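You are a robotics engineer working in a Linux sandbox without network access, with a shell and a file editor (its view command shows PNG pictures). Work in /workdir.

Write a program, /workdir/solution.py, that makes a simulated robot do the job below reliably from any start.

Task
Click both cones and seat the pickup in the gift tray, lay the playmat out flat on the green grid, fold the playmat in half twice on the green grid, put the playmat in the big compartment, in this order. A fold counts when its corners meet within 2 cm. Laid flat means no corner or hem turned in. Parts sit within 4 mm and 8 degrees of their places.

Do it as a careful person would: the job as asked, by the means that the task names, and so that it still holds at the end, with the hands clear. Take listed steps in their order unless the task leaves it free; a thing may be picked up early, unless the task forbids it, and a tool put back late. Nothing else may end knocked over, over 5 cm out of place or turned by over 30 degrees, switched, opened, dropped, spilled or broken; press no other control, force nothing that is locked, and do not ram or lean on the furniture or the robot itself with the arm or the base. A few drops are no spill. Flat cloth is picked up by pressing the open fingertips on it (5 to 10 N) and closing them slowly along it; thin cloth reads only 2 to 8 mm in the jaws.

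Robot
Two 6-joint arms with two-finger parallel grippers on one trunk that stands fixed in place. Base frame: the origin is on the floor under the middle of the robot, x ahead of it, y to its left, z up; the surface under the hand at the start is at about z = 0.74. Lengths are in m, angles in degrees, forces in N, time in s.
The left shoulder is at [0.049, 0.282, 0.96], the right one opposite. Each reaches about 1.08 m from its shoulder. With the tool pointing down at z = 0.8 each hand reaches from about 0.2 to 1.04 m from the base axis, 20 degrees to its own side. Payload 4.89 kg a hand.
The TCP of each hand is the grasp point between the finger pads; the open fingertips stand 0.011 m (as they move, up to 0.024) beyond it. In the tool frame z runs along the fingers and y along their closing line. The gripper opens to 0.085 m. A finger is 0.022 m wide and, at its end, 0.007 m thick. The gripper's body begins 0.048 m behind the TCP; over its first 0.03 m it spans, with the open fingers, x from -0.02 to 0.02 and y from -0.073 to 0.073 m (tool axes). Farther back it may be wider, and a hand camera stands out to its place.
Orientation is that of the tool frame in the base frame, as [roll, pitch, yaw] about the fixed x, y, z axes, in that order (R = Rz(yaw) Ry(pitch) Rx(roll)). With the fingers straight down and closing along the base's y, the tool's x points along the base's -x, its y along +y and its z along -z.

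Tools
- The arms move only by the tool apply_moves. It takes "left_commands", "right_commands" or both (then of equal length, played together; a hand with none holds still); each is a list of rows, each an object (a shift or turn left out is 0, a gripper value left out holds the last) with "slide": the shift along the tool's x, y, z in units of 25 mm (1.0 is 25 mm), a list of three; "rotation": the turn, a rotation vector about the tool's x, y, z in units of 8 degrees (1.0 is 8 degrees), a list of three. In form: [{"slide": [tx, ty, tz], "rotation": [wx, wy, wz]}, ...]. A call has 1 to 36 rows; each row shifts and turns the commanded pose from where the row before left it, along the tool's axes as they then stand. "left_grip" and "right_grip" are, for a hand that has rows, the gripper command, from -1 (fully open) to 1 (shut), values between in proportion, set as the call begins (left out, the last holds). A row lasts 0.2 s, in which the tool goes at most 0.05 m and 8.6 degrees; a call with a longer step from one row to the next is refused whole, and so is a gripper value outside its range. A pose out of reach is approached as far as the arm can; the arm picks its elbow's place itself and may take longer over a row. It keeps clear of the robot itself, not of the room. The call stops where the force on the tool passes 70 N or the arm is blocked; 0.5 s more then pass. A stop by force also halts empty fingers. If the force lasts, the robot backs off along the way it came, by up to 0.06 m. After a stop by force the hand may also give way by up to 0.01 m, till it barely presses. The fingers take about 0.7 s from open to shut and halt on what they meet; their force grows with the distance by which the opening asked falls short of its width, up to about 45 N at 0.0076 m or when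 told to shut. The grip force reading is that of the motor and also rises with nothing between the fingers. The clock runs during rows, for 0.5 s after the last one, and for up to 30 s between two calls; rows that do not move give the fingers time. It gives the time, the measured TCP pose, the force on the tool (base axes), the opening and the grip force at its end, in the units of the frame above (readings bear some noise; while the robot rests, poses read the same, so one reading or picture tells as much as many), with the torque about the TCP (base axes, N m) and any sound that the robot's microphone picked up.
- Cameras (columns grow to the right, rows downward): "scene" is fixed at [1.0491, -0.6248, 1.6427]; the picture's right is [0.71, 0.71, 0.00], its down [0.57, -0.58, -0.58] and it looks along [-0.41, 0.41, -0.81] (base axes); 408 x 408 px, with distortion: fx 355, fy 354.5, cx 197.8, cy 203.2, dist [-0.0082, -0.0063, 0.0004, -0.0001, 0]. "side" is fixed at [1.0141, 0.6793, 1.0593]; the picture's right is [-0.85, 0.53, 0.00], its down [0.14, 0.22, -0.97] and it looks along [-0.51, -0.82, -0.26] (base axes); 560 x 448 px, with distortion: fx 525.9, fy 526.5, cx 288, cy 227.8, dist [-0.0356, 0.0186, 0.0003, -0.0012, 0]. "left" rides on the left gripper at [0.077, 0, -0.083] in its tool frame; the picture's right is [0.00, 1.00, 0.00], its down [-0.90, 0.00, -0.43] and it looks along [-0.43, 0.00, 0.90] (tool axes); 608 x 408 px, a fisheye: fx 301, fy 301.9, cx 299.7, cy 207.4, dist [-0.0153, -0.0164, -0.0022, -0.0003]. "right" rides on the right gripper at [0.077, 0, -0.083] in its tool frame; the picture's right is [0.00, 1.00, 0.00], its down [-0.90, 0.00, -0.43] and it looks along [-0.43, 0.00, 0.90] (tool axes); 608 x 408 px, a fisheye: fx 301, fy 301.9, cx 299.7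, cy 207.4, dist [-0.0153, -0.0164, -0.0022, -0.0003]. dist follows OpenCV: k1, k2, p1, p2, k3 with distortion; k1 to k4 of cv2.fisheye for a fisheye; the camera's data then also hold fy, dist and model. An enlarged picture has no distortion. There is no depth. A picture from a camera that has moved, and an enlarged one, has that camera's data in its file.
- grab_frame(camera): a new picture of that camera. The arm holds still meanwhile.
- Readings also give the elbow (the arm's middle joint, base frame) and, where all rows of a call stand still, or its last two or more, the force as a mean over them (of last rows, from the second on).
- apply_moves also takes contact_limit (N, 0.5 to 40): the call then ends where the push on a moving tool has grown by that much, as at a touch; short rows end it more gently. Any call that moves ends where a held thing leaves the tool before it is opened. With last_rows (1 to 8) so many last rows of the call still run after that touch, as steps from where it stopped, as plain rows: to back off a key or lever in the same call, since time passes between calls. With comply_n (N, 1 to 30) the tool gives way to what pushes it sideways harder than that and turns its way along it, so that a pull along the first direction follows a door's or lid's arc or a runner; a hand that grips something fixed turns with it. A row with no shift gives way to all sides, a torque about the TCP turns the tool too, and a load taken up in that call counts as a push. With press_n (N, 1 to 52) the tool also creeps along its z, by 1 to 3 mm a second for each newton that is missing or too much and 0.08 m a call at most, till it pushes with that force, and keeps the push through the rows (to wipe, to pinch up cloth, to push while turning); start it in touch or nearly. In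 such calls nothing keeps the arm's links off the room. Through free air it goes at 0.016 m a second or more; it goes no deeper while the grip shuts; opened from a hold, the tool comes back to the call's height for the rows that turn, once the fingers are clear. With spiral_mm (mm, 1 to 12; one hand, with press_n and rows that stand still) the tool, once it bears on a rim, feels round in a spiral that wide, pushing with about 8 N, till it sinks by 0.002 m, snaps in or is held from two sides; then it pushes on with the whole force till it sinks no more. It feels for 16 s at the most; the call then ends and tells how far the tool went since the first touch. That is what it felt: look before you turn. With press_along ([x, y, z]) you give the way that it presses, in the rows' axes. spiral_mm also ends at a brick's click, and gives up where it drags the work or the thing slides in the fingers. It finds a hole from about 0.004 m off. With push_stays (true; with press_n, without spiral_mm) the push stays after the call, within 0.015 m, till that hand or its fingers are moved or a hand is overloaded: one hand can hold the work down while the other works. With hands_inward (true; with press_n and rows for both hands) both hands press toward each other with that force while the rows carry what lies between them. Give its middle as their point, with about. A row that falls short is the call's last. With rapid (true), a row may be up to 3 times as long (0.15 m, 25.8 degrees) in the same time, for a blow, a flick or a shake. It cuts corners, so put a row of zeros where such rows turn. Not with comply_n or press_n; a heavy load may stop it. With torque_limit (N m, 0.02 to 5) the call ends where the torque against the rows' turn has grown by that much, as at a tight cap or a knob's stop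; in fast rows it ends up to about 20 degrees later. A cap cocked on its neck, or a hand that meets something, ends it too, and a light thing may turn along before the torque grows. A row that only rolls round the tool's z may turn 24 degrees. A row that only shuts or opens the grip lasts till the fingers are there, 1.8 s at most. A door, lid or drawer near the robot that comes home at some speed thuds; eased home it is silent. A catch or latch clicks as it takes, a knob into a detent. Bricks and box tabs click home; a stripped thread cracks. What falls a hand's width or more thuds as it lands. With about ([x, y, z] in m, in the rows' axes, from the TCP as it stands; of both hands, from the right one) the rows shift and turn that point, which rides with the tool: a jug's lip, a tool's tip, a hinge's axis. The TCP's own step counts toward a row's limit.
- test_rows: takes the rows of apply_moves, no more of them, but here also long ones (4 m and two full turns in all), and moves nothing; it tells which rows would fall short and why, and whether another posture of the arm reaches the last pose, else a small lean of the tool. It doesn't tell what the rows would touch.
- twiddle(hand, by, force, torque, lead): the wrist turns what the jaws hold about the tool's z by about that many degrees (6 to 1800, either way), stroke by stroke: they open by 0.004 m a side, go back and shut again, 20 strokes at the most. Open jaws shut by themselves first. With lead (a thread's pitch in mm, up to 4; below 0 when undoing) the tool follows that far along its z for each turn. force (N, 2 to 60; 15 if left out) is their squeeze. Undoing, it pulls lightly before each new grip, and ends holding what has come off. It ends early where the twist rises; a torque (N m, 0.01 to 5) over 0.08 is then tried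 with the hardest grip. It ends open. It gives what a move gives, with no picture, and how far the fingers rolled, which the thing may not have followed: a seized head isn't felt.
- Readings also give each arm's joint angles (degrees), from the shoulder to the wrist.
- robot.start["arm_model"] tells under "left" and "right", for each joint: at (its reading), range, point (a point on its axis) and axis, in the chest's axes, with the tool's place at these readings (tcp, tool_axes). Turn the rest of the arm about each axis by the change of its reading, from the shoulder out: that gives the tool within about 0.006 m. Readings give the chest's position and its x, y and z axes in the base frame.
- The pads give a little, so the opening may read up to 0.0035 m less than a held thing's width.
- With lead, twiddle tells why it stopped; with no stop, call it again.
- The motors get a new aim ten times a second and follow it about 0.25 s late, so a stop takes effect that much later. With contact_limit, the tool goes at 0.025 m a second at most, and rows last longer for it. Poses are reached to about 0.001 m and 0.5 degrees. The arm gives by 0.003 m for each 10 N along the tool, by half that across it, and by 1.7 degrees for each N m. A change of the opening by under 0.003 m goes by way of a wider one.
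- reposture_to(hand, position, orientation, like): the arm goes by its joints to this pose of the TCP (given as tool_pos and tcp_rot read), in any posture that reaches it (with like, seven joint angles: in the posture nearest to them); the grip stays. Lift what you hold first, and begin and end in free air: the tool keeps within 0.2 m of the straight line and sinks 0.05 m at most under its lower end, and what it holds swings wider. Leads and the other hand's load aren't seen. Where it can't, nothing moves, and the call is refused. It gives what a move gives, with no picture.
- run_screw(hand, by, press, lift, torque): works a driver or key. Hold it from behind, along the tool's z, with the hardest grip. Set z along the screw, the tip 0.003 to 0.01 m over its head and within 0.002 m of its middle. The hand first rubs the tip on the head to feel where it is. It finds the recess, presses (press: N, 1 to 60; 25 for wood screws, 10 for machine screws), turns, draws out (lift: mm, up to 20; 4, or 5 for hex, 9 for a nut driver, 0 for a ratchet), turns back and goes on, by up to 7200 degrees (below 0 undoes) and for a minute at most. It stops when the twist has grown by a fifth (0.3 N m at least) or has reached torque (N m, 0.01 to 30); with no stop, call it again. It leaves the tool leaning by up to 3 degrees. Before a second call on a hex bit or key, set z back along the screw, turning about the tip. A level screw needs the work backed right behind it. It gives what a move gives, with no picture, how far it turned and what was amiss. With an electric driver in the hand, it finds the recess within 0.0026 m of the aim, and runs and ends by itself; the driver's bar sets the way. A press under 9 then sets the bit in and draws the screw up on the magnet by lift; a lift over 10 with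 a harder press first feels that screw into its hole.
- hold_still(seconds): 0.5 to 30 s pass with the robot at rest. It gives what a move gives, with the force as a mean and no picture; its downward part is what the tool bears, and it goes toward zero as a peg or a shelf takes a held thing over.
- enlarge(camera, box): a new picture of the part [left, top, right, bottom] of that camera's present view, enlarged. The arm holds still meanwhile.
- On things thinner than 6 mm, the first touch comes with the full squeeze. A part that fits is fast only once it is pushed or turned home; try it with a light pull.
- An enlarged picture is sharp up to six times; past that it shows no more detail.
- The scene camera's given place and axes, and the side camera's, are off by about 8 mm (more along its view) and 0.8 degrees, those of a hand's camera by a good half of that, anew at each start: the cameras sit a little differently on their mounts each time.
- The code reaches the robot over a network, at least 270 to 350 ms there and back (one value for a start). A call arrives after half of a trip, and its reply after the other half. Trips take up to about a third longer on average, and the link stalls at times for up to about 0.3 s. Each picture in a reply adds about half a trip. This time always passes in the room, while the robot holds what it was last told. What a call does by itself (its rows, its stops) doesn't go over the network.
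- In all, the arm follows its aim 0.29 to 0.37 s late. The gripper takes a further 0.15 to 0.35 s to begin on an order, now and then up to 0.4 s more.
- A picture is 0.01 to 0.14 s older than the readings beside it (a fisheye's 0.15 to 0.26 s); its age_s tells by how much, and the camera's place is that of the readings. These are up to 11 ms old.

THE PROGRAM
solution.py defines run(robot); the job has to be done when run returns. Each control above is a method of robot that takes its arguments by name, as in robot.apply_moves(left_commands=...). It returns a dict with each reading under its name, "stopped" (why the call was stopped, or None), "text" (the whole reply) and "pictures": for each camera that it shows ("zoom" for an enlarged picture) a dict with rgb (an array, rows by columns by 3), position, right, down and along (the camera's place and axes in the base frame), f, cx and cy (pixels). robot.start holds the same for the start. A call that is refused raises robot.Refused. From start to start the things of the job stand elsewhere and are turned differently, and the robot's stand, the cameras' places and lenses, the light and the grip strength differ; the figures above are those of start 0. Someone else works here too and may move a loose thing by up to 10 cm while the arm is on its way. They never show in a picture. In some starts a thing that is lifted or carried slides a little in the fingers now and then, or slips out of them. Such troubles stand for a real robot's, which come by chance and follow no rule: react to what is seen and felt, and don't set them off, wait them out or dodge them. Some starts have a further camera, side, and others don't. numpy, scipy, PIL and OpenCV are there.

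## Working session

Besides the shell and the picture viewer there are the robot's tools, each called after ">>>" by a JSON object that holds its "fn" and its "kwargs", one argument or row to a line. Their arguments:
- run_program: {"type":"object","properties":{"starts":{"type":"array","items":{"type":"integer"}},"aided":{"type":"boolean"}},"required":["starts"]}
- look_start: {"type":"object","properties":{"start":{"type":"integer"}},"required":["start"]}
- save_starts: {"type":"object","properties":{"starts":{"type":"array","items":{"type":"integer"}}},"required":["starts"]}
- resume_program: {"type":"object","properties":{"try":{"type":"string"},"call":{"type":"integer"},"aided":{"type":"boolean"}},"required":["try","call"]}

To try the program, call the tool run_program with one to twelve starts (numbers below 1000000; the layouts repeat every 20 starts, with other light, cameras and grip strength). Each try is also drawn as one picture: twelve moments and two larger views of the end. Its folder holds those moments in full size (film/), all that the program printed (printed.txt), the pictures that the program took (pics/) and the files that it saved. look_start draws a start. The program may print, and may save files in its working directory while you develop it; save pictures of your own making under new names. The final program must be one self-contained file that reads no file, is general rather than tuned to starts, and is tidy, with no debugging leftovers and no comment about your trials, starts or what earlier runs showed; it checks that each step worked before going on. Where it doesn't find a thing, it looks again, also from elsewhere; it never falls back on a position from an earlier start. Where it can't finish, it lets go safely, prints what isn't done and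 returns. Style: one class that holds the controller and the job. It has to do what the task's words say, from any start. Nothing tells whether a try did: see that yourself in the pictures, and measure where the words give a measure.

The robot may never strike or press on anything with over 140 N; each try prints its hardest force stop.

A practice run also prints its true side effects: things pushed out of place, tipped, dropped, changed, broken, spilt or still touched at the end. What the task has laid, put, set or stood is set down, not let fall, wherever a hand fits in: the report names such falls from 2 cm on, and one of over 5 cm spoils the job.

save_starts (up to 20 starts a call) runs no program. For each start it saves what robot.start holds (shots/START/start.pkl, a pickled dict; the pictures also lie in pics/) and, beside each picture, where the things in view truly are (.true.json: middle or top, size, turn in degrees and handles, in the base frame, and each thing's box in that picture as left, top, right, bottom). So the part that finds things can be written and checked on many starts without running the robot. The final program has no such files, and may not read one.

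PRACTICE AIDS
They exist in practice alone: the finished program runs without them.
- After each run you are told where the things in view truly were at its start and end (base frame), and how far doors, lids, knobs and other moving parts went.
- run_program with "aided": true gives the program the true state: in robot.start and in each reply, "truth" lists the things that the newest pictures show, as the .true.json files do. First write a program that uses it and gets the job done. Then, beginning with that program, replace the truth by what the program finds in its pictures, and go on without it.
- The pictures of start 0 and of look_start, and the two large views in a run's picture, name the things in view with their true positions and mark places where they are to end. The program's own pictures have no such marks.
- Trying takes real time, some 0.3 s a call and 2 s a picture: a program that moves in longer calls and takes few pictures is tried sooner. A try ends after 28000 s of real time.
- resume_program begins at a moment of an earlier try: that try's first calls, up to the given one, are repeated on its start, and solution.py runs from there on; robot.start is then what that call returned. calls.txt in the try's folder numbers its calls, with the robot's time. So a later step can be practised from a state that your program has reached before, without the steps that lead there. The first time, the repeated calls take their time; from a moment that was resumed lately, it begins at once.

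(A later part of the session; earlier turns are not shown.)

```bash
cd /workdir; for s in 20 22 23 24 26 27 28 29 33 36 38 39; do echo "== $s"; grep -E "flatness|GIVE|SHORT|FAILED|SLIP|END|gaps|fold plan|spread plan|stretched" runs/039_start$s/log.txt | cut -c1-210; done
```

```text
== 20
     gaps {'AB': 274, 'AC': 338, 'AD': 177, 'BC': 74, 'BD': 282, 'CD': 315}
184.9 flatness [ 0.575 -0.106 24.692] [0.339 0.192] 0.485 [0.049 0.059 0.014 0.   ] -0.001 -0.004
184.9 spread plan 0.21 20 0 (False, -0.011, np.float64(135.49252937171738)) {-1: array([ 0.703, -0.121]), 1: array([0.657, 0.008])}
211.1 stretched 0.071 left [0.3747, -0.0472, 1.1457, -89.7198, -11.3009, 0.1421] F [0.2, -0.1, -0.6] w 0.0044 gf 3.1 ["stopped in row 1 (left hand): the force on the tool changed by as much as was asked; the co
211.1 stretched 0.071 right [0.3744, -0.2027, 1.1459, -90.2, 11.7999, -0.0412] F [0.0, 0.5, -0.7] w 0.0025 gf 21.7 ["stopped in row 1 (left hand): the force on the tool changed by as much as was asked; the comm
     gaps {'AB': 298, 'AC': 385, 'AD': 193, 'BC': 229, 'BD': 360, 'CD': 320}
     gaps {'AB': 296, 'AC': 388, 'AD': 191, 'BC': 226, 'BD': 359, 'CD': 326}
     gaps {'AB': 306, 'AC': 396, 'AD': 184, 'BC': 227, 'BD': 372, 'CD': 346}
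     gaps {'AB': 317, 'AC': 408, 'AD': 187, 'BC': 223, 'BD': 378, 'CD': 357}
     gaps {'AB': 317, 'AC': 408, 'AD': 187, 'BC': 223, 'BD': 378, 'CD': 357}
232.9 flatness [ 0.581 -0.123  2.01 ] [0.364 0.253] 0.754 [0.049 0.053 0.06  0.036] 0.009 -0.008
232.9 spread plan 0.34 6 0 (False, -0.011, np.float64(157.33820514188977)) {-1: array([ 0.719, -0.195]), 1: array([ 0.708, -0.063])}
259.5 stretched 0.083 left [0.3757, -0.038, 1.1455, -89.917, -9.7003, 0.184] F [0.2, -3.1, -0.3] w 0.002 gf 28.8 ["stopped in row 1 (left hand): the force on the tool changed by as much as was asked; the comman
259.5 stretched 0.083 right [0.3762, -0.2161, 1.1456, -89.6732, 10.1982, 0.355] F [0.0, 3.0, 1.0] w 0.0026 gf 21.5 ["stopped in row 1 (left hand): the force on the tool changed by as much as was asked; the comm
     gaps {'AB': 310, 'AC': 373, 'AD': 161, 'BC': 267, 'BD': 360, 'CD': 297}
     gaps {'AB': 318, 'AC': 368, 'AD': 153, 'BC': 270, 'BD': 377, 'CD': 308}
     gaps {'AB': 314, 'AC': 366, 'AD': 154, 'BC': 269, 'BD': 396, 'CD': 334}
     gaps {'AB': 345, 'AC': 378, 'AD': 161, 'BC': 269, 'BD': 427, 'CD': 345}
     gaps {'AB': 345, 'AC': 378, 'AD': 161, 'BC': 269, 'BD': 427, 'CD': 345}
281.9 flatness [ 0.563 -0.149 10.679] [0.357 0.276] 0.801 [0.021 0.044 0.06  0.04 ] -0.0 0.017
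281.9 spread plan 0.24 -169 -180 (False, -0.011, np.float64(159.41152606500947)) {-1: array([ 0.418, -0.065]), 1: array([ 0.462, -0.281])}
304.4 stretched 0.113 left [0.7835, -0.0091, 1.1441, -90.3041, -5.9783, -9.5343] F [-0.6, -1.5, -0.5] w 0.0036 gf 29.1 ["stopped in row 1 (left hand): the force on the tool changed by as much as was asked; the 
304.4 stretched 0.113 right [0.7844, -0.241, 1.146, -90.1, 0.0002, 0.1] F [-0.1, 2.8, -0.4] w 0.0022 gf 23.5 ["stopped in row 1 (left hand): the force on the tool changed by as much as was asked; the commanded 
     gaps {'AB': 289, 'AC': 386, 'AD': 230, 'BC': 263, 'BD': 387, 'CD': 307}
     gaps {'AB': 290, 'AC': 395, 'AD': 230, 'BC': 261, 'BD': 386, 'CD': 318}
     gaps {'AB': 315, 'AC': 405, 'AD': 229, 'BC': 258, 'BD': 405, 'CD': 333}
     gaps {'AB': 342, 'AC': 419, 'AD': 226, 'BC': 257, 'BD': 424, 'CD': 349}
FLAT FAILED the playmat could not be laid flat
     gaps {'AB': 342, 'AC': 419, 'AD': 226, 'BC': 257, 'BD': 424, 'CD': 349}
326.5 flatness [ 0.57  -0.122  1.71 ] [0.359 0.272] 0.858 [0.021 0.054 0.058 0.043] -0.0 0.003
== 22
     gaps {'AB': 263, 'AC': 251, 'AD': 152, 'BC': 26, 'BD': 262, 'CD': 239}
183.5 flatness [ 0.577 -0.115 28.78 ] [0.333 0.18 ] 0.42 [0.051 0.058 0.015 0.   ] -0.001 -0.007
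183.5 spread plan 0.31 20 0 (False, -0.011, np.float64(213.3271117274931)) {-1: array([ 0.693, -0.122]), 1: array([ 0.645, -0.004])}
214.4 stretched 0.107 left [0.3776, -0.0134, 1.1483, -90.0119, -6.8, 0.2005] F [0.7, -0.9, 0.0] w 0.0029 gf 25.3 ["stopped in row 2 (left hand): the force on the tool changed by as much as was asked; the comman
214.4 stretched 0.107 right [0.3772, -0.2376, 1.1474, 90.0238, 6.7999, 0.4009] F [0.3, 1.4, 0.2] w 0.0021 gf 28.0 ["stopped in row 2 (left hand): the force on the tool changed by as much as was asked; the comma
     gaps {'AB': 288, 'AC': 404, 'AD': 253, 'BC': 288, 'BD': 404, 'CD': 314}
     gaps {'AB': 285, 'AC': 397, 'AD': 248, 'BC': 287, 'BD': 398, 'CD': 304}
     gaps {'AB': 299, 'AC': 407, 'AD': 242, 'BC': 288, 'BD': 409, 'CD': 323}
     gaps {'AB': 334, 'AC': 428, 'AD': 245, 'BC': 288, 'BD': 423, 'CD': 331}
     gaps {'AB': 334, 'AC': 428, 'AD': 245, 'BC': 288, 'BD': 423, 'CD': 331}
236.5 flatness [ 0.593 -0.135  3.859] [0.343 0.3  ] 0.913 [0.046 0.042 0.058 0.052] -0.001 -0.023
236.5 spread plan 0.1 4 0 (False, -0.011, np.float64(171.2949090804308)) {-1: array([ 0.727, -0.231]), 1: array([ 0.71 , -0.017])}
263.2 stretched 0.108 left [0.3755, -0.0162, 1.146, -89.7996, 0.4996, 0.1017] F [-0.9, -3.3, -0.5] w 0.003 gf 27.3 ["stopped in row 1 (left hand): the force on the tool changed by as much as was asked; the comm
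263.2 stretched 0.108 right [0.3783, -0.2358, 1.1481, -90.0, 0.0, 0.7] F [0.7, 1.5, -1.2] w 0.0025 gf 36.9 ["stopped in row 1 (left hand): the force on the tool changed by as much as was asked; the commanded po
     gaps {'AB': 279, 'AC': 392, 'AD': 242, 'BC': 289, 'BD': 384, 'CD': 288}
     gaps {'AB': 268, 'AC': 387, 'AD': 242, 'BC': 290, 'BD': 369, 'CD': 272}
     gaps {'AB': 286, 'AC': 402, 'AD': 248, 'BC': 289, 'BD': 385, 'CD': 290}
     gaps {'AB': 324, 'AC': 421, 'AD': 250, 'BC': 287, 'BD': 397, 'CD': 295}
     gaps {'AB': 324, 'AC': 421, 'AD': 250, 'BC': 287, 'BD': 397, 'CD': 295}
286.0 flatness [ 0.612 -0.142  7.953] [0.333 0.3  ] 0.856 [0.045 0.045 0.059 0.051] -0.001 -0.009
286.0 spread plan 0.01 2 0 (False, -0.011, np.float64(178.61216166515467)) {-1: array([ 0.725, -0.237]), 1: array([ 0.71 , -0.016])}
312.8 stretched 0.112 left [0.3764, -0.0121, 1.1464, -89.9987, 0.3, 0.5] F [0.0, -1.4, 1.0] w 0.0033 gf 34.3 ["stopped in row 1 (left hand): the force on the tool changed by as much as was asked; the commanded 
312.8 stretched 0.112 right [0.3755, -0.2407, 1.1465, -90.0, -0.0, -0.0] F [-0.9, 2.0, 0.5] w 0.0042 gf 10.7 ["stopped in row 1 (left hand): the force on the tool changed by as much as was asked; the commanded 
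     gaps {'AB': 294, 'AC': 400, 'AD': 242, 'BC': 287, 'BD': 344, 'CD': 239}
     gaps {'AB': 275, 'AC': 388, 'AD': 240, 'BC': 287, 'BD': 348, 'CD': 244}
     gaps {'AB': 291, 'AC': 404, 'AD': 246, 'BC': 288, 'BD': 362, 'CD': 263}
     gaps {'AB': 328, 'AC': 425, 'AD': 246, 'BC': 287, 'BD': 383, 'CD': 285}
FLAT FAILED the playmat could not be laid flat
     gaps {'AB': 328, 'AC': 425, 'AD': 246, 'BC': 287, 'BD': 383, 'CD': 285}
334.9 flatness [ 0.619 -0.149 10.724] [0.337 0.299] 0.848 [0.045 0.032 0.06  0.051] -0.001 0.003
== 23
     gaps {'AB': 256, 'AC': 317, 'AD': 171, 'BC': 100, 'BD': 307, 'CD': 315}
195.0 flatness [ 0.664 -0.    31.264] [0.324 0.192] 0.501 [0.047 0.058 0.031 0.   ] -0.001 -0.006
195.0 spread plan 0.28 31 0 (False, -0.011, np.float64(198.68591735029653)) {-1: array([0.798, 0.006]), 1: array([0.731, 0.114])}
222.7 stretched 0.066 left [0.4756, 0.0482, 1.1449, -89.8102, -11.6003, 0.0602] F [-0.2, -2.4, 0.9] w 0.003 gf 26.7 ["stopped in row 1 (left hand): the force on the tool changed by as much as was asked; the com
222.7 stretched 0.066 right [0.4759, -0.0971, 1.1462, 89.9406, 11.6005, 0.3825] F [0.6, 1.8, 0.1] w 0.0024 gf 29.3 ["stopped in row 1 (left hand): the force on the tool changed by as much as was asked; the comm
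     gaps {'AB': 312, 'AC': 336, 'AD': 141, 'BC': 267, 'BD': 397, 'CD': 314}
     gaps {'AB': 311, 'AC': 335, 'AD': 140, 'BC': 267, 'BD': 391, 'CD': 306}
     gaps {'AB': 317, 'AC': 337, 'AD': 138, 'BC': 269, 'BD': 389, 'CD': 302}
     gaps {'AB': 321, 'AC': 344, 'AD': 133, 'BC': 276, 'BD': 405, 'CD': 328}
     gaps {'AB': 321, 'AC': 344, 'AD': 133, 'BC': 276, 'BD': 405, 'CD': 328}
244.6 flatness [ 0.676 -0.006  0.387] [0.337 0.275] 0.696 [0.021 0.052 0.059 0.053] -0.0 -0.017
244.6 spread plan 0.0 -180 -180 (False, -0.011, np.float64(168.24498589931358)) {-1: array([0.555, 0.103]), 1: array([ 0.562, -0.117])}
270.7 stretched 0.123 left [0.8782, 0.1017, 1.144, 89.9032, -7.3406, -17.2948] F [-0.1, -2.6, 0.9] w 0.0028 gf 23.5 ["stopped in row 1 (left hand): the force on the tool changed by as much as was asked; the com
270.7 stretched 0.123 right [0.8797, -0.1536, 1.1443, 89.8632, 4.9196, -14.7754] F [-0.5, 2.4, -0.3] w 0.0024 gf 22.2 ["stopped in row 1 (left hand): the force on the tool changed by as much as was asked; the c
     gaps {'AB': 301, 'AC': 432, 'AD': 285, 'BC': 291, 'BD': 403, 'CD': 304}
     gaps {'AB': 295, 'AC': 430, 'AD': 285, 'BC': 291, 'BD': 397, 'CD': 300}
     gaps {'AB': 299, 'AC': 437, 'AD': 284, 'BC': 297, 'BD': 404, 'CD': 310}
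     gaps {'AB': 340, 'AC': 445, 'AD': 284, 'BC': 295, 'BD': 430, 'CD': 317}
     gaps {'AB': 340, 'AC': 445, 'AD': 284, 'BC': 295, 'BD': 430, 'CD': 317}
291.9 flatness [ 0.665 -0.034 -4.289] [0.347 0.3  ] 0.921 [0.063 0.06  0.054 0.055] 0.007 -0.002
291.9 spread plan 0.02 -8 0 (False, -0.011, np.float64(174.05210909143509)) {-1: array([ 0.767, -0.159]), 1: array([0.803, 0.079])}
314.5 stretched 0.126 left [0.4747, 0.1032, 1.1452, 90.2, -0.0003, 0.1] F [0.4, -1.6, 0.0] w 0.0024 gf 29.6 ["stopped in row 2 (left hand): the force on the tool changed by as much as was asked; the commanded p
314.5 stretched 0.126 right [0.4753, -0.1536, 1.1477, 90.1002, 0.0997, 0.2002] F [0.3, 1.1, 1.0] w 0.0026 gf 21.9 ["stopped in row 2 (left hand): the force on the tool changed by as much as was asked; the comma
     gaps {'AB': 319, 'AC': 448, 'AD': 299, 'BC': 295, 'BD': 417, 'CD': 311}
     gaps {'AB': 304, 'AC': 442, 'AD': 299, 'BC': 296, 'BD': 410, 'CD': 305}
     gaps {'AB': 311, 'AC': 446, 'AD': 300, 'BC': 296, 'BD': 410, 'CD': 305}
     gaps {'AB': 320, 'AC': 455, 'AD': 289, 'BC': 297, 'BD': 429, 'CD': 350}
FLAT FAILED the playmat could not be laid flat
     gaps {'AB': 308, 'AC': 449, 'AD': 286, 'BC': 297, 'BD': 429, 'CD': 350}
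336.2 flatness [ 0.698 -0.021  2.128] [0.35  0.308] 0.927 [0.052 0.053 0.059 0.057] 0.004 -0.033
336.2 fold plan 1 90 (-0.01, 0, 2, np.float64(178.97090395811495))
     gaps {'AB': 54, 'AC': 292, 'AD': 290, 'BC': 292, 'BD': 290, 'CD': 10}
     gaps {'AB': 35, 'AC': 295, 'AD': 292, 'BC': 296, 'BD': 291, 'CD': 11}
     gaps {'AB': 35, 'AC': 295, 'AD': 292, 'BC': 296, 'BD': 291, 'CD': 11}
     gaps {'AB': 35, 'AC': 294, 'AD': 292, 'BC': 295, 'BD': 291, 'CD': 10}
380.9 fold plan 177 180 (-0.01, 8, 0, np.float64(180.0))
     gaps {'AB': 129, 'AC': 137, 'AD': 142, 'BC': 8, 'BD': 108, 'CD': 111}
     gaps {'AB': 98, 'AC': 109, 'AD': 150, 'BC': 15, 'BD': 123, 'CD': 136}
     gaps {'AB': 97, 'AC': 109, 'AD': 149, 'BC': 16, 'BD': 123, 'CD': 137}
     gaps {'AB': 97, 'AC': 106, 'AD': 149, 'BC': 16, 'BD': 123, 'CD': 137}
     gaps {'AB': 142, 'AC': 162, 'AD': 53, 'BC': 27, 'BD': 170, 'CD': 186}
     gaps {'AB': 177, 'AC': 216, 'AD': 92, 'BC': 39, 'BD': 195, 'CD': 229}
     gaps {'AB': 178, 'AC': 216, 'AD': 93, 'BC': 39, 'BD': 196, 'CD': 231}
     gaps {'AB': 177, 'AC': 217, 'AD': 92, 'BC': 40, 'BD': 196, 'CD': 233}
END gaps {'AB': 177, 'AC': 218, 'AD': 91, 'BC': 41, 'BD': 196, 'CD': 234} in tray [[0.037, -0.075], [-0.027, 0.089], [-0.039, 0.128], [-0.049, -0.103]]
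== 24
     gaps {'AB': 282, 'AC': 280, 'AD': 172, 'BC': 37, 'BD': 291, 'CD': 268}
207.1 flatness [ 0.568 -0.006 26.831] [0.33  0.199] 0.522 [ 0.065  0.059 -0.001  0.   ] -0.001 -0.005
207.1 spread plan 0.26 23 0 (False, -0.011, np.float64(123.59539733251194)) {-1: array([ 0.692, -0.01 ]), 1: array([0.642, 0.112])}
231.1 stretched 0.123 left [0.3744, 0.1017, 1.1477, -90.0918, -4.7003, -0.192] F [-0.5, -1.3, 0.5] w 0.0025 gf 33.1 ["stopped in row 3 (right hand): the force on the tool changed by as much as was asked; the co
231.1 stretched 0.123 right [0.3749, -0.1517, 1.1478, -89.7, 4.3999, 0.023] F [0.2, 2.4, -0.1] w 0.0022 gf 38.9 ["stopped in row 3 (right hand): the force on the tool changed by as much as was asked; the comman
     gaps {'AB': 282, 'AC': 429, 'AD': 293, 'BC': 283, 'BD': 404, 'CD': 322}
     gaps {'AB': 289, 'AC': 430, 'AD': 291, 'BC': 283, 'BD': 410, 'CD': 325}
     gaps {'AB': 324, 'AC': 456, 'AD': 288, 'BC': 283, 'BD': 422, 'CD': 344}
     gaps {'AB': 343, 'AC': 468, 'AD': 291, 'BC': 283, 'BD': 436, 'CD': 356}
     gaps {'AB': 343, 'AC': 468, 'AD': 291, 'BC': 283, 'BD': 436, 'CD': 356}
252.0 flatness [ 0.584 -0.035  4.198] [0.368 0.308] 1.001 [0.063 0.052 0.06  0.049] 0.023 -0.012
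     gaps {'AB': 346, 'AC': 468, 'AD': 289, 'BC': 288, 'BD': 440, 'CD': 356}
269.3 flatness [ 0.571 -0.026  3.63 ] [0.366 0.308] 1.01 [0.064 0.054 0.059 0.05 ] 0.023 0.002
FLAT FAILED the playmat could not be laid flat
     gaps {'AB': 351, 'AC': 468, 'AD': 289, 'BC': 292, 'BD': 448, 'CD': 357}
286.6 flatness [ 0.561 -0.019  3.295] [0.368 0.308] 1.013 [0.065 0.056 0.059 0.056] 0.023 0.012
286.6 fold plan 2 90 (-0.01, 0, 2, np.float64(175.78746161691174))
     gaps {'AB': 28, 'AC': 303, 'AD': 293, 'BC': 284, 'BD': 275, 'CD': 18}
     gaps {'AB': 27, 'AC': 308, 'AD': 297, 'BC': 284, 'BD': 273, 'CD': 12}
     gaps {'AB': 28, 'AC': 308, 'AD': 297, 'BC': 284, 'BD': 273, 'CD': 12}
     gaps {'AB': 28, 'AC': 308, 'AD': 297, 'BC': 284, 'BD': 273, 'CD': 12}
325.1 fold plan 177 180 (-0.01, 8, 0, np.float64(180.0))
     gaps {'AB': 39, 'AC': 28, 'AD': 33, 'BC': 50, 'BD': 48, 'CD': 7}
     gaps {'AB': 34, 'AC': 33, 'AD': 33, 'BC': 45, 'BD': 39, 'CD': 9}
     gaps {'AB': 36, 'AC': 31, 'AD': 32, 'BC': 44, 'BD': 38, 'CD': 13}
     gaps {'AB': 36, 'AC': 26, 'AD': 32, 'BC': 36, 'BD': 38, 'CD': 16}
     gaps {'AB': 52, 'AC': 35, 'AD': 32, 'BC': 52, 'BD': 38, 'CD': 29}
     gaps {'AB': 56, 'AC': 21, 'AD': 31, 'BC': 40, 'BD': 37, 'CD': 31}
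     gaps {'AB': 57, 'AC': 21, 'AD': 31, 'BC': 41, 'BD': 38, 'CD': 31}
     gaps {'AB': 56, 'AC': 21, 'AD': 32, 'BC': 40, 'BD': 37, 'CD': 33}
END gaps {'AB': 56, 'AC': 21, 'AD': 32, 'BC': 40, 'BD': 37, 'CD': 33} in tray [[-0.073, 0.149], [-0.036, 0.107], [-0.052, 0.144], [-0.072, 0.117]]
== 26
     gaps {'AB': 269, 'AC': 329, 'AD': 202, 'BC': 68, 'BD': 266, 'CD': 291}
172.6 flatness [ 0.612 -0.055 26.565] [0.335 0.215] 0.5 [0.066 0.06  0.023 0.   ] -0.001 -0.008
172.6 spread plan 0.07 23 0 (False, -0.011, np.float64(128.4086612196005)) {-1: array([ 0.746, -0.076]), 1: array([0.684, 0.071])}
195.5 stretched 0.127 left [0.4249, 0.0569, 1.1472, -90.1042, -4.7998, 0.1085] F [0.0, -1.3, 0.0] w 0.0026 gf 28.8 ["stopped in row 2 (right hand): the force on the tool changed by as much as was asked; the com
195.5 stretched 0.127 right [0.4253, -0.2052, 1.1466, -89.9, 5.4, 0.0094] F [0.8, 1.7, 0.5] w 0.0023 gf 28.7 ["stopped in row 2 (right hand): the force on the tool changed by as much as was asked; the commanded
     gaps {'AB': 306, 'AC': 440, 'AD': 299, 'BC': 283, 'BD': 413, 'CD': 319}
     gaps {'AB': 280, 'AC': 424, 'AD': 298, 'BC': 283, 'BD': 395, 'CD': 299}
     gaps {'AB': 287, 'AC': 430, 'AD': 294, 'BC': 285, 'BD': 405, 'CD': 317}
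     gaps {'AB': 329, 'AC': 453, 'AD': 287, 'BC': 285, 'BD': 415, 'CD': 325}
     gaps {'AB': 329, 'AC': 453, 'AD': 287, 'BC': 285, 'BD': 415, 'CD': 325}
< truncated lines 152-278 >
...    gaps {'AB': 346, 'AC': 453, 'AD': 288, 'BC': 283, 'BD': 428, 'CD': 325}
267.2 flatness [ 0.523 -0.084 -1.79 ] [0.355 0.298] 0.951 [0.063 0.057 0.054 0.05 ] 0.022 -0.005
267.2 fold plan 176 90 (-0.01, 0, 2, np.float64(172.21275563478537))
     gaps {'AB': 45, 'AC': 302, 'AD': 291, 'BC': 282, 'BD': 272, 'CD': 32}
     gaps {'AB': 28, 'AC': 299, 'AD': 292, 'BC': 279, 'BD': 270, 'CD': 28}
     gaps {'AB': 29, 'AC': 299, 'AD': 292, 'BC': 279, 'BD': 270, 'CD': 27}
     gaps {'AB': 28, 'AC': 299, 'AD': 292, 'BC': 279, 'BD': 270, 'CD': 28}
307.5 fold plan 182 180 (-0.01, 8, 0, np.float64(180.0))
     gaps {'AB': 124, 'AC': 200, 'AD': 34, 'BC': 150, 'BD': 103, 'CD': 170}
     gaps {'AB': 158, 'AC': 170, 'AD': 25, 'BC': 150, 'BD': 148, 'CD': 145}
     gaps {'AB': 159, 'AC': 170, 'AD': 26, 'BC': 150, 'BD': 148, 'CD': 145}
     gaps {'AB': 160, 'AC': 170, 'AD': 25, 'BC': 147, 'BD': 150, 'CD': 145}
     gaps {'AB': 211, 'AC': 214, 'AD': 88, 'BC': 140, 'BD': 180, 'CD': 135}
     gaps {'AB': 269, 'AC': 324, 'AD': 61, 'BC': 145, 'BD': 208, 'CD': 272}
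     gaps {'AB': 269, 'AC': 324, 'AD': 61, 'BC': 145, 'BD': 209, 'CD': 273}
     gaps {'AB': 269, 'AC': 324, 'AD': 61, 'BC': 145, 'BD': 209, 'CD': 273}
END gaps {'AB': 269, 'AC': 324, 'AD': 61, 'BC': 145, 'BD': 209, 'CD': 273} in tray [[-0.018, 0.151], [-0.147, -0.085], [-0.033, -0.171], [-0.049, 0.099]]
== 33
RIGID FAILED the pickup could not be put in its place
     gaps {'AB': 288, 'AC': 305, 'AD': 143, 'BC': 91, 'BD': 314, 'CD': 288}
397.6 flatness [ 0.568 -0.149 29.449] [0.329 0.183] 0.401 [0.047 0.059 0.048 0.003] -0.001 -0.009
397.6 spread plan 0.47 32 0 (False, -0.011, np.float64(217.76658392186312)) {-1: array([ 0.69 , -0.142]), 1: array([ 0.624, -0.038])}
426.1 stretched 0.061 left [0.3776, -0.1081, 1.1438, -89.9503, -11.5006, 0.4833] F [0.0, -3.2, -0.4] w 0.0044 gf 38.7 ["stopped in row 1 (left hand): the force on the tool changed by as much as was asked; the c
426.1 stretched 0.061 right [0.3733, -0.2441, 1.1432, 90.4685, 12.0021, -0.1975] F [1.5, 2.5, -0.4] w 0.0022 gf 36.0 ["stopped in row 1 (left hand): the force on the tool changed by as much as was asked; the co
     gaps {'AB': 282, 'AC': 369, 'AD': 162, 'BC': 285, 'BD': 355, 'CD': 305}
     gaps {'AB': 285, 'AC': 370, 'AD': 155, 'BC': 285, 'BD': 346, 'CD': 295}
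     gaps {'AB': 312, 'AC': 388, 'AD': 152, 'BC': 285, 'BD': 363, 'CD': 313}
     gaps {'AB': 341, 'AC': 412, 'AD': 155, 'BC': 282, 'BD': 398, 'CD': 352}
     gaps {'AB': 341, 'AC': 412, 'AD': 155, 'BC': 282, 'BD': 398, 'CD': 352}
447.8 flatness [ 0.586 -0.168 -2.764] [0.367 0.282] 0.753 [0.056 0.055 0.058 0.052] 0.0 -0.012
447.8 spread plan 0.32 -2 0 (False, -0.011, np.float64(179.35140831879391)) {-1: array([ 0.713, -0.24 ]), 1: array([ 0.717, -0.11 ])}
470.2 stretched 0.064 left [0.3743, -0.1046, 1.1447, -90.2208, -11.8992, 0.243] F [-0.8, -1.4, -0.1] w 0.003 gf 36.2 ["stopped in row 1 (right hand): the force on the tool changed by as much as was asked; the c
470.2 stretched 0.064 right [0.3771, -0.2473, 1.1457, -89.9784, 12.2999, 0.2015] F [-0.1, 2.4, 0.0] w 0.0024 gf 29.0 ["stopped in row 1 (right hand): the force on the tool changed by as much as was asked; the c
     gaps {'AB': 352, 'AC': 397, 'AD': 190, 'BC': 154, 'BD': 352, 'CD': 319}
477.6 GIVE UP stopped in row 4 (left hand): the force on the tool passed its limit at 70 N (the readings are from after the stop) (hand on the other arm); the commanded pose is now the measured one [0.003, 0.00
     gaps {'AB': 354, 'AC': 398, 'AD': 173, 'BC': 154, 'BD': 370, 'CD': 342}
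486.8 flatness [ 0.552 -0.185  7.734] [0.351 0.213] 0.611 [0.067 0.039 0.059 0.049] 0.01 0.017
486.8 spread plan 0.29 -176 -180 (False, -0.011, np.float64(180.49771662376838)) {-1: array([ 0.426, -0.139]), 1: array([ 0.437, -0.258])}
512.6 stretched 0.120 left [0.7795, -0.0484, 1.1465, -90.2809, -10.8981, -9.5311] F [0.6, -2.0, 0.6] w 0.0021 gf 38.3 ['stops so far: 1, the hardest at 70 N', "stopped in row 3 (left hand): the force on the too
512.6 stretched 0.120 right [0.784, -0.299, 1.1478, 90.0921, 4.5003, -0.1924] F [0.3, 3.2, -0.2] w 0.0024 gf 35.8 ['stops so far: 1, the hardest at 70 N', "stopped in row 3 (left hand): the force on the tool ch
     gaps {'AB': 274, 'AC': 445, 'AD': 285, 'BC': 285, 'BD': 368, 'CD': 312}
     gaps {'AB': 280, 'AC': 436, 'AD': 288, 'BC': 266, 'BD': 362, 'CD': 299}
     gaps {'AB': 287, 'AC': 444, 'AD': 288, 'BC': 266, 'BD': 371, 'CD': 318}
     gaps {'AB': 325, 'AC': 466, 'AD': 287, 'BC': 272, 'BD': 402, 'CD': 343}
FLAT FAILED the playmat could not be laid flat
     gaps {'AB': 325, 'AC': 466, 'AD': 287, 'BC': 272, 'BD': 402, 'CD': 343}
534.2 flatness [ 0.577 -0.161  3.831] [0.362 0.299] 0.954 [0.063 0.053 0.057 0.024] 0.019 -0.008
534.2 fold plan 178 90 (-0.01, 0, 2, np.float64(175.36052149378952))
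     gaps {'AB': 64, 'AC': 336, 'AD': 289, 'BC': 284, 'BD': 241, 'CD': 57}
     gaps {'AB': 60, 'AC': 333, 'AD': 288, 'BC': 283, 'BD': 240, 'CD': 46}
     gaps {'AB': 60, 'AC': 333, 'AD': 288, 'BC': 283, 'BD': 240, 'CD': 45}
     gaps {'AB': 64, 'AC': 338, 'AD': 291, 'BC': 286, 'BD': 241, 'CD': 47}
575.1 fold plan 181 180 (-0.01, 8, 0, np.float64(180.0))
     gaps {'AB': 42, 'AC': 51, 'AD': 63, 'BC': 56, 'BD': 46, 'CD': 58}
     gaps {'AB': 46, 'AC': 31, 'AD': 68, 'BC': 17, 'BD': 42, 'CD': 42}
     gaps {'AB': 49, 'AC': 33, 'AD': 69, 'BC': 19, 'BD': 43, 'CD': 41}
     gaps {'AB': 51, 'AC': 32, 'AD': 66, 'BC': 21, 'BD': 41, 'CD': 40}
     gaps {'AB': 33, 'AC': 63, 'AD': 58, 'BC': 54, 'BD': 36, 'CD': 51}
     gaps {'AB': 24, 'AC': 17, 'AD': 52, 'BC': 26, 'BD': 38, 'CD': 42}
     gaps {'AB': 24, 'AC': 17, 'AD': 53, 'BC': 26, 'BD': 38, 'CD': 42}
     gaps {'AB': 23, 'AC': 16, 'AD': 52, 'BC': 26, 'BD': 38, 'CD': 43}
END gaps {'AB': 23, 'AC': 16, 'AD': 52, 'BC': 26, 'BD': 38, 'CD': 43} in tray [[0.081, 0.11], [0.088, 0.089], [0.067, 0.105], [0.062, 0.062]]
== 36
     gaps {'AB': 259, 'AC': 281, 'AD': 199, 'BC': 23, 'BD': 252, 'CD': 273}
178.2 flatness [ 0.617 -0.01  21.71 ] [0.336 0.219] 0.525 [0.065 0.059 0.005 0.   ] -0.001 -0.011
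178.2 spread plan 0.06 17 0 (False, -0.011, np.float64(140.46945029227223)) {-1: array([ 0.738, -0.047]), 1: array([0.69 , 0.109])}
203.1 stretched 0.126 left [0.425, 0.1035, 1.1468, -90.0047, -5.4, 0.1001] F [1.1, -2.0, -0.8] w 0.0108 gf 13.5 ["stopped in row 2 (left hand): the force on the tool changed by as much as was asked; the command
203.1 stretched 0.126 right [0.4269, -0.1563, 1.1481, -89.8904, 5.4996, 0.2099] F [-1.0, 2.0, -0.1] w 0.0026 gf 19.5 ["stopped in row 2 (left hand): the force on the tool changed by as much as was asked; the co
     gaps {'AB': 292, 'AC': 425, 'AD': 296, 'BC': 291, 'BD': 423, 'CD': 321}
     gaps {'AB': 289, 'AC': 424, 'AD': 297, 'BC': 292, 'BD': 425, 'CD': 324}
     gaps {'AB': 311, 'AC': 440, 'AD': 293, 'BC': 292, 'BD': 438, 'CD': 344}
     gaps {'AB': 330, 'AC': 456, 'AD': 299, 'BC': 292, 'BD': 452, 'CD': 359}
     gaps {'AB': 330, 'AC': 456, 'AD': 299, 'BC': 292, 'BD': 452, 'CD': 359}
225.3 flatness [ 0.632 -0.025 -1.123] [0.358 0.309] 0.98 [0.054 0.056 0.057 0.058] 0.021 -0.011
225.3 fold plan 178 90 (-0.01, 0, 2, np.float64(175.84833790528296))
     gaps {'AB': 34, 'AC': 281, 'AD': 298, 'BC': 287, 'BD': 303, 'CD': 18}
     gaps {'AB': 39, 'AC': 284, 'AD': 299, 'BC': 292, 'BD': 307, 'CD': 15}
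     gaps {'AB': 38, 'AC': 283, 'AD': 297, 'BC': 292, 'BD': 306, 'CD': 14}
     gaps {'AB': 38, 'AC': 283, 'AD': 297, 'BC': 292, 'BD': 306, 'CD': 14}
270.9 fold plan 181 180 (-0.01, 8, 0, np.float64(180.0))
     gaps {'AB': 136, 'AC': 118, 'AD': 63, 'BC': 81, 'BD': 92, 'CD': 57}
     gaps {'AB': 176, 'AC': 105, 'AD': 50, 'BC': 80, 'BD': 127, 'CD': 58}
     gaps {'AB': 174, 'AC': 103, 'AD': 47, 'BC': 80, 'BD': 127, 'CD': 58}
     gaps {'AB': 174, 'AC': 102, 'AD': 47, 'BC': 80, 'BD': 127, 'CD': 57}
     gaps {'AB': 158, 'AC': 150, 'AD': 41, 'BC': 15, 'BD': 119, 'CD': 111}
     gaps {'AB': 177, 'AC': 180, 'AD': 51, 'BC': 53, 'BD': 128, 'CD': 139}
     gaps {'AB': 179, 'AC': 182, 'AD': 53, 'BC': 53, 'BD': 129, 'CD': 141}
     gaps {'AB': 183, 'AC': 184, 'AD': 58, 'BC': 53, 'BD': 129, 'CD': 140}
END gaps {'AB': 182, 'AC': 184, 'AD': 58, 'BC': 53, 'BD': 128, 'CD': 140} in tray [[-0.049, 0.124], [-0.036, -0.058], [0.016, -0.049], [-0.063, 0.067]]
== 38
     gaps {'AB': 265, 'AC': 277, 'AD': 170, 'BC': 102, 'BD': 315, 'CD': 267}
168.3 flatness [ 0.512 -0.107 25.959] [0.326 0.187] 0.437 [ 0.047  0.057 -0.     0.006] -0.001 -0.007
168.3 spread plan 0.27 26 0 (False, -0.011, np.float64(122.84766349274369)) {-1: array([ 0.638, -0.118]), 1: array([ 0.582, -0.   ])}
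194.9 stretched 0.064 left [0.3254, -0.0555, 1.1456, -90.0413, -11.7998, 0.4028] F [0.3, -2.3, 0.6] w 0.0028 gf 40.5 ["stopped in row 1 (left hand): the force on the tool changed by as much as was asked; the co
194.9 stretched 0.064 right [0.3258, -0.1969, 1.1453, -89.8793, 11.7996, 0.222] F [-0.4, 1.5, 0.0] w 0.0021 gf 40.3 ["stopped in row 1 (left hand): the force on the tool changed by as much as was asked; the com
     gaps {'AB': 300, 'AC': 327, 'AD': 150, 'BC': 221, 'BD': 383, 'CD': 315}
202.3 GIVE UP stopped in row 4 (right hand): the force on the tool passed its limit at 70 N (the readings are from after the stop) (hand on the other arm); the commanded pose is now the measured one [0.0028, 0.
     gaps {'AB': 298, 'AC': 322, 'AD': 137, 'BC': 221, 'BD': 389, 'CD': 329}
209.7 flatness [ 0.497 -0.115  1.897] [0.345 0.253] 0.656 [0.007 0.035 0.057 0.035] -0.001 0.018
209.7 spread plan 0.5 -176 -180 (False, -0.011, np.float64(168.01570458623792)) {-1: array([ 0.381, -0.029]), 1: array([ 0.394, -0.219])}
232.4 stretched 0.097 left [0.7337, -0.0226, 1.1476, -90.1901, -11.3003, -0.0612] F [0.6, -2.9, -0.5] w 0.0035 gf 39.4 ['stops so far: 1, the hardest at 70 N', "stopped in row 1 (right hand): the force on the t
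232.4 stretched 0.097 right [0.7357, -0.2297, 1.1458, -89.88, 11.3996, 0.2212] F [-0.8, 1.0, -0.1] w 0.0024 gf 38.7 ['stops so far: 1, the hardest at 70 N', "stopped in row 1 (right hand): the force on the tool
     gaps {'AB': 227, 'AC': 268, 'AD': 120, 'BC': 232, 'BD': 339, 'CD': 311}
     gaps {'AB': 229, 'AC': 260, 'AD': 120, 'BC': 235, 'BD': 342, 'CD': 302}
     gaps {'AB': 246, 'AC': 272, 'AD': 123, 'BC': 233, 'BD': 357, 'CD': 308}
     gaps {'AB': 290, 'AC': 302, 'AD': 123, 'BC': 235, 'BD': 380, 'CD': 311}
     gaps {'AB': 290, 'AC': 302, 'AD': 123, 'BC': 235, 'BD': 380, 'CD': 311}
254.3 flatness [ 0.505 -0.138 -7.983] [0.345 0.243] 0.677 [0.026 0.055 0.05  0.029] -0.001 -0.01
254.3 spread plan 0.55 -91 -180 (False, -0.011, np.float64(15.875278236236227)) {-1: array([ 0.381, -0.184]), 1: array([ 0.638, -0.199])}
278.2 stretched 0.142 left [0.734, 0.0189, 1.1477, -89.7888, -0.7942, -1.6028] F [0.5, -2.4, -0.1] w 0.0024 gf 31.0 ['stops so far: 1, the hardest at 70 N', "stopped in row 2 (left hand): the force on the tool 
278.2 stretched 0.142 right [0.7348, -0.2697, 1.1484, -89.9, -0.1, -0.0002] F [0.3, 3.2, 0.5] w 0.0023 gf 40.6 ['stops so far: 1, the hardest at 70 N', "stopped in row 2 (left hand): the force on the tool chang
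     gaps {'AB': 342, 'AC': 437, 'AD': 218, 'BC': 226, 'BD': 377, 'CD': 343}
     gaps {'AB': 342, 'AC': 435, 'AD': 220, 'BC': 227, 'BD': 378, 'CD': 339}
     gaps {'AB': 344, 'AC': 441, 'AD': 233, 'BC': 240, 'BD': 389, 'CD': 340}
     gaps {'AB': 343, 'AC': 446, 'AD': 274, 'BC': 241, 'BD': 412, 'CD': 345}
FLAT FAILED the playmat could not be laid flat
     gaps {'AB': 343, 'AC': 446, 'AD': 274, 'BC': 241, 'BD': 412, 'CD': 345}
299.8 flatness [  0.506  -0.124 -88.502] [0.359 0.278] 0.862 [0.063 0.056 0.05  0.052] -0.001 -0.017
== 39
     gaps {'AB': 266, 'AC': 301, 'AD': 114, 'BC': 44, 'BD': 261, 'CD': 283}
232.7 flatness [ 0.664 -0.108 25.989] [0.333 0.151] 0.394 [ 0.067  0.041 -0.001  0.007] -0.001 -0.001
232.7 spread plan 1.08 16 0 (False, -0.011, np.float64(223.9663225646451)) {-1: array([ 0.757, -0.118]), 1: array([ 0.741, -0.016])}
261.6 stretched 0.098 left [0.4738, -0.0219, 1.1455, -89.9872, -7.3, -0.2005] F [-0.1, -1.4, -0.5] w 0.0025 gf 20.9 ["stopped in row 2 (left hand): the force on the tool changed by as much as was asked; the com
261.6 stretched 0.098 right [0.4708, -0.2284, 1.1468, 90.0871, 7.4003, -0.1876] F [0.9, 1.2, 0.9] w 0.0038 gf 18.8 ["stopped in row 2 (left hand): the force on the tool changed by as much as was asked; the comm
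     gaps {'AB': 287, 'AC': 340, 'AD': 242, 'BC': 139, 'BD': 357, 'CD': 308}
     gaps {'AB': 280, 'AC': 333, 'AD': 240, 'BC': 139, 'BD': 344, 'CD': 290}
     gaps {'AB': 283, 'AC': 335, 'AD': 247, 'BC': 139, 'BD': 355, 'CD': 300}
     gaps {'AB': 307, 'AC': 355, 'AD': 243, 'BC': 139, 'BD': 375, 'CD': 325}
     gaps {'AB': 307, 'AC': 355, 'AD': 243, 'BC': 139, 'BD': 375, 'CD': 325}
284.4 flatness [ 0.683 -0.14   3.297] [0.338 0.269] 0.736 [0.061 0.039 0.026 0.044] -0.0 -0.028
284.4 spread plan 0.96 3 0 (False, -0.011, np.float64(160.94664768066622)) {-1: array([ 0.797, -0.23 ]), 1: array([ 0.791, -0.042])}
310.3 stretched 0.094 left [0.4699, -0.0239, 1.1445, 89.8, -11.9999, 0.0419] F [1.3, -4.2, 0.1] w 0.0028 gf 20.3 ["stopped in row 1 (left hand): the force on the tool changed by as much as was asked; the comman
310.3 stretched 0.094 right [0.4763, -0.2257, 1.1459, -90.0461, 12.3005, 0.4824] F [0.0, 2.7, -0.3] w 0.0039 gf 20.5 ["stopped in row 1 (left hand): the force on the tool changed by as much as was asked; the co
     gaps {'AB': 234, 'AC': 319, 'AD': 245, 'BC': 113, 'BD': 298, 'CD': 295}
     gaps {'AB': 216, 'AC': 305, 'AD': 247, 'BC': 112, 'BD': 292, 'CD': 290}
     gaps {'AB': 231, 'AC': 315, 'AD': 241, 'BC': 111, 'BD': 307, 'CD': 308}
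     gaps {'AB': 227, 'AC': 312, 'AD': 245, 'BC': 115, 'BD': 333, 'CD': 335}
     gaps {'AB': 227, 'AC': 312, 'AD': 245, 'BC': 115, 'BD': 333, 'CD': 335}
332.3 flatness [ 0.698 -0.133  4.263] [0.339 0.267] 0.616 [0.043 0.04  0.026 0.026] -0.001 -0.033
332.3 spread plan 2.52 13 0 (False, -0.011, np.float64(139.92916155629766)) {-1: array([ 0.81 , -0.238]), 1: array([ 0.77 , -0.041])}
358.6 stretched 0.114 left [0.475, -0.0105, 1.147, -90.0993, 0.2007, 0.3997] F [0.4, -1.8, -0.2] w 0.0029 gf 20.7 ["stopped in row 1 (left hand): the force on the tool changed by as much as was asked; the comma
358.6 stretched 0.114 right [0.4745, -0.2417, 1.1477, -89.8008, -0.301, 0.299] F [-0.1, 2.0, 0.5] w 0.0033 gf 20.6 ["stopped in row 1 (left hand): the force on the tool changed by as much as was asked; the comm
     gaps {'AB': 131, 'AC': 287, 'AD': 253, 'BC': 247, 'BD': 320, 'CD': 229}
     gaps {'AB': 128, 'AC': 288, 'AD': 261, 'BC': 248, 'BD': 325, 'CD': 232}
     gaps {'AB': 142, 'AC': 301, 'AD': 265, 'BC': 248, 'BD': 340, 'CD': 262}
     gaps {'AB': 145, 'AC': 310, 'AD': 264, 'BC': 274, 'BD': 359, 'CD': 282}
FLAT FAILED the playmat could not be laid flat
     gaps {'AB': 145, 'AC': 310, 'AD': 264, 'BC': 274, 'BD': 359, 'CD': 282}
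379.9 flatness [  0.724  -0.095 -10.697] [0.31  0.292] 0.686 [0.023 0.009 0.06  0.044] -0.001 -0.049
```

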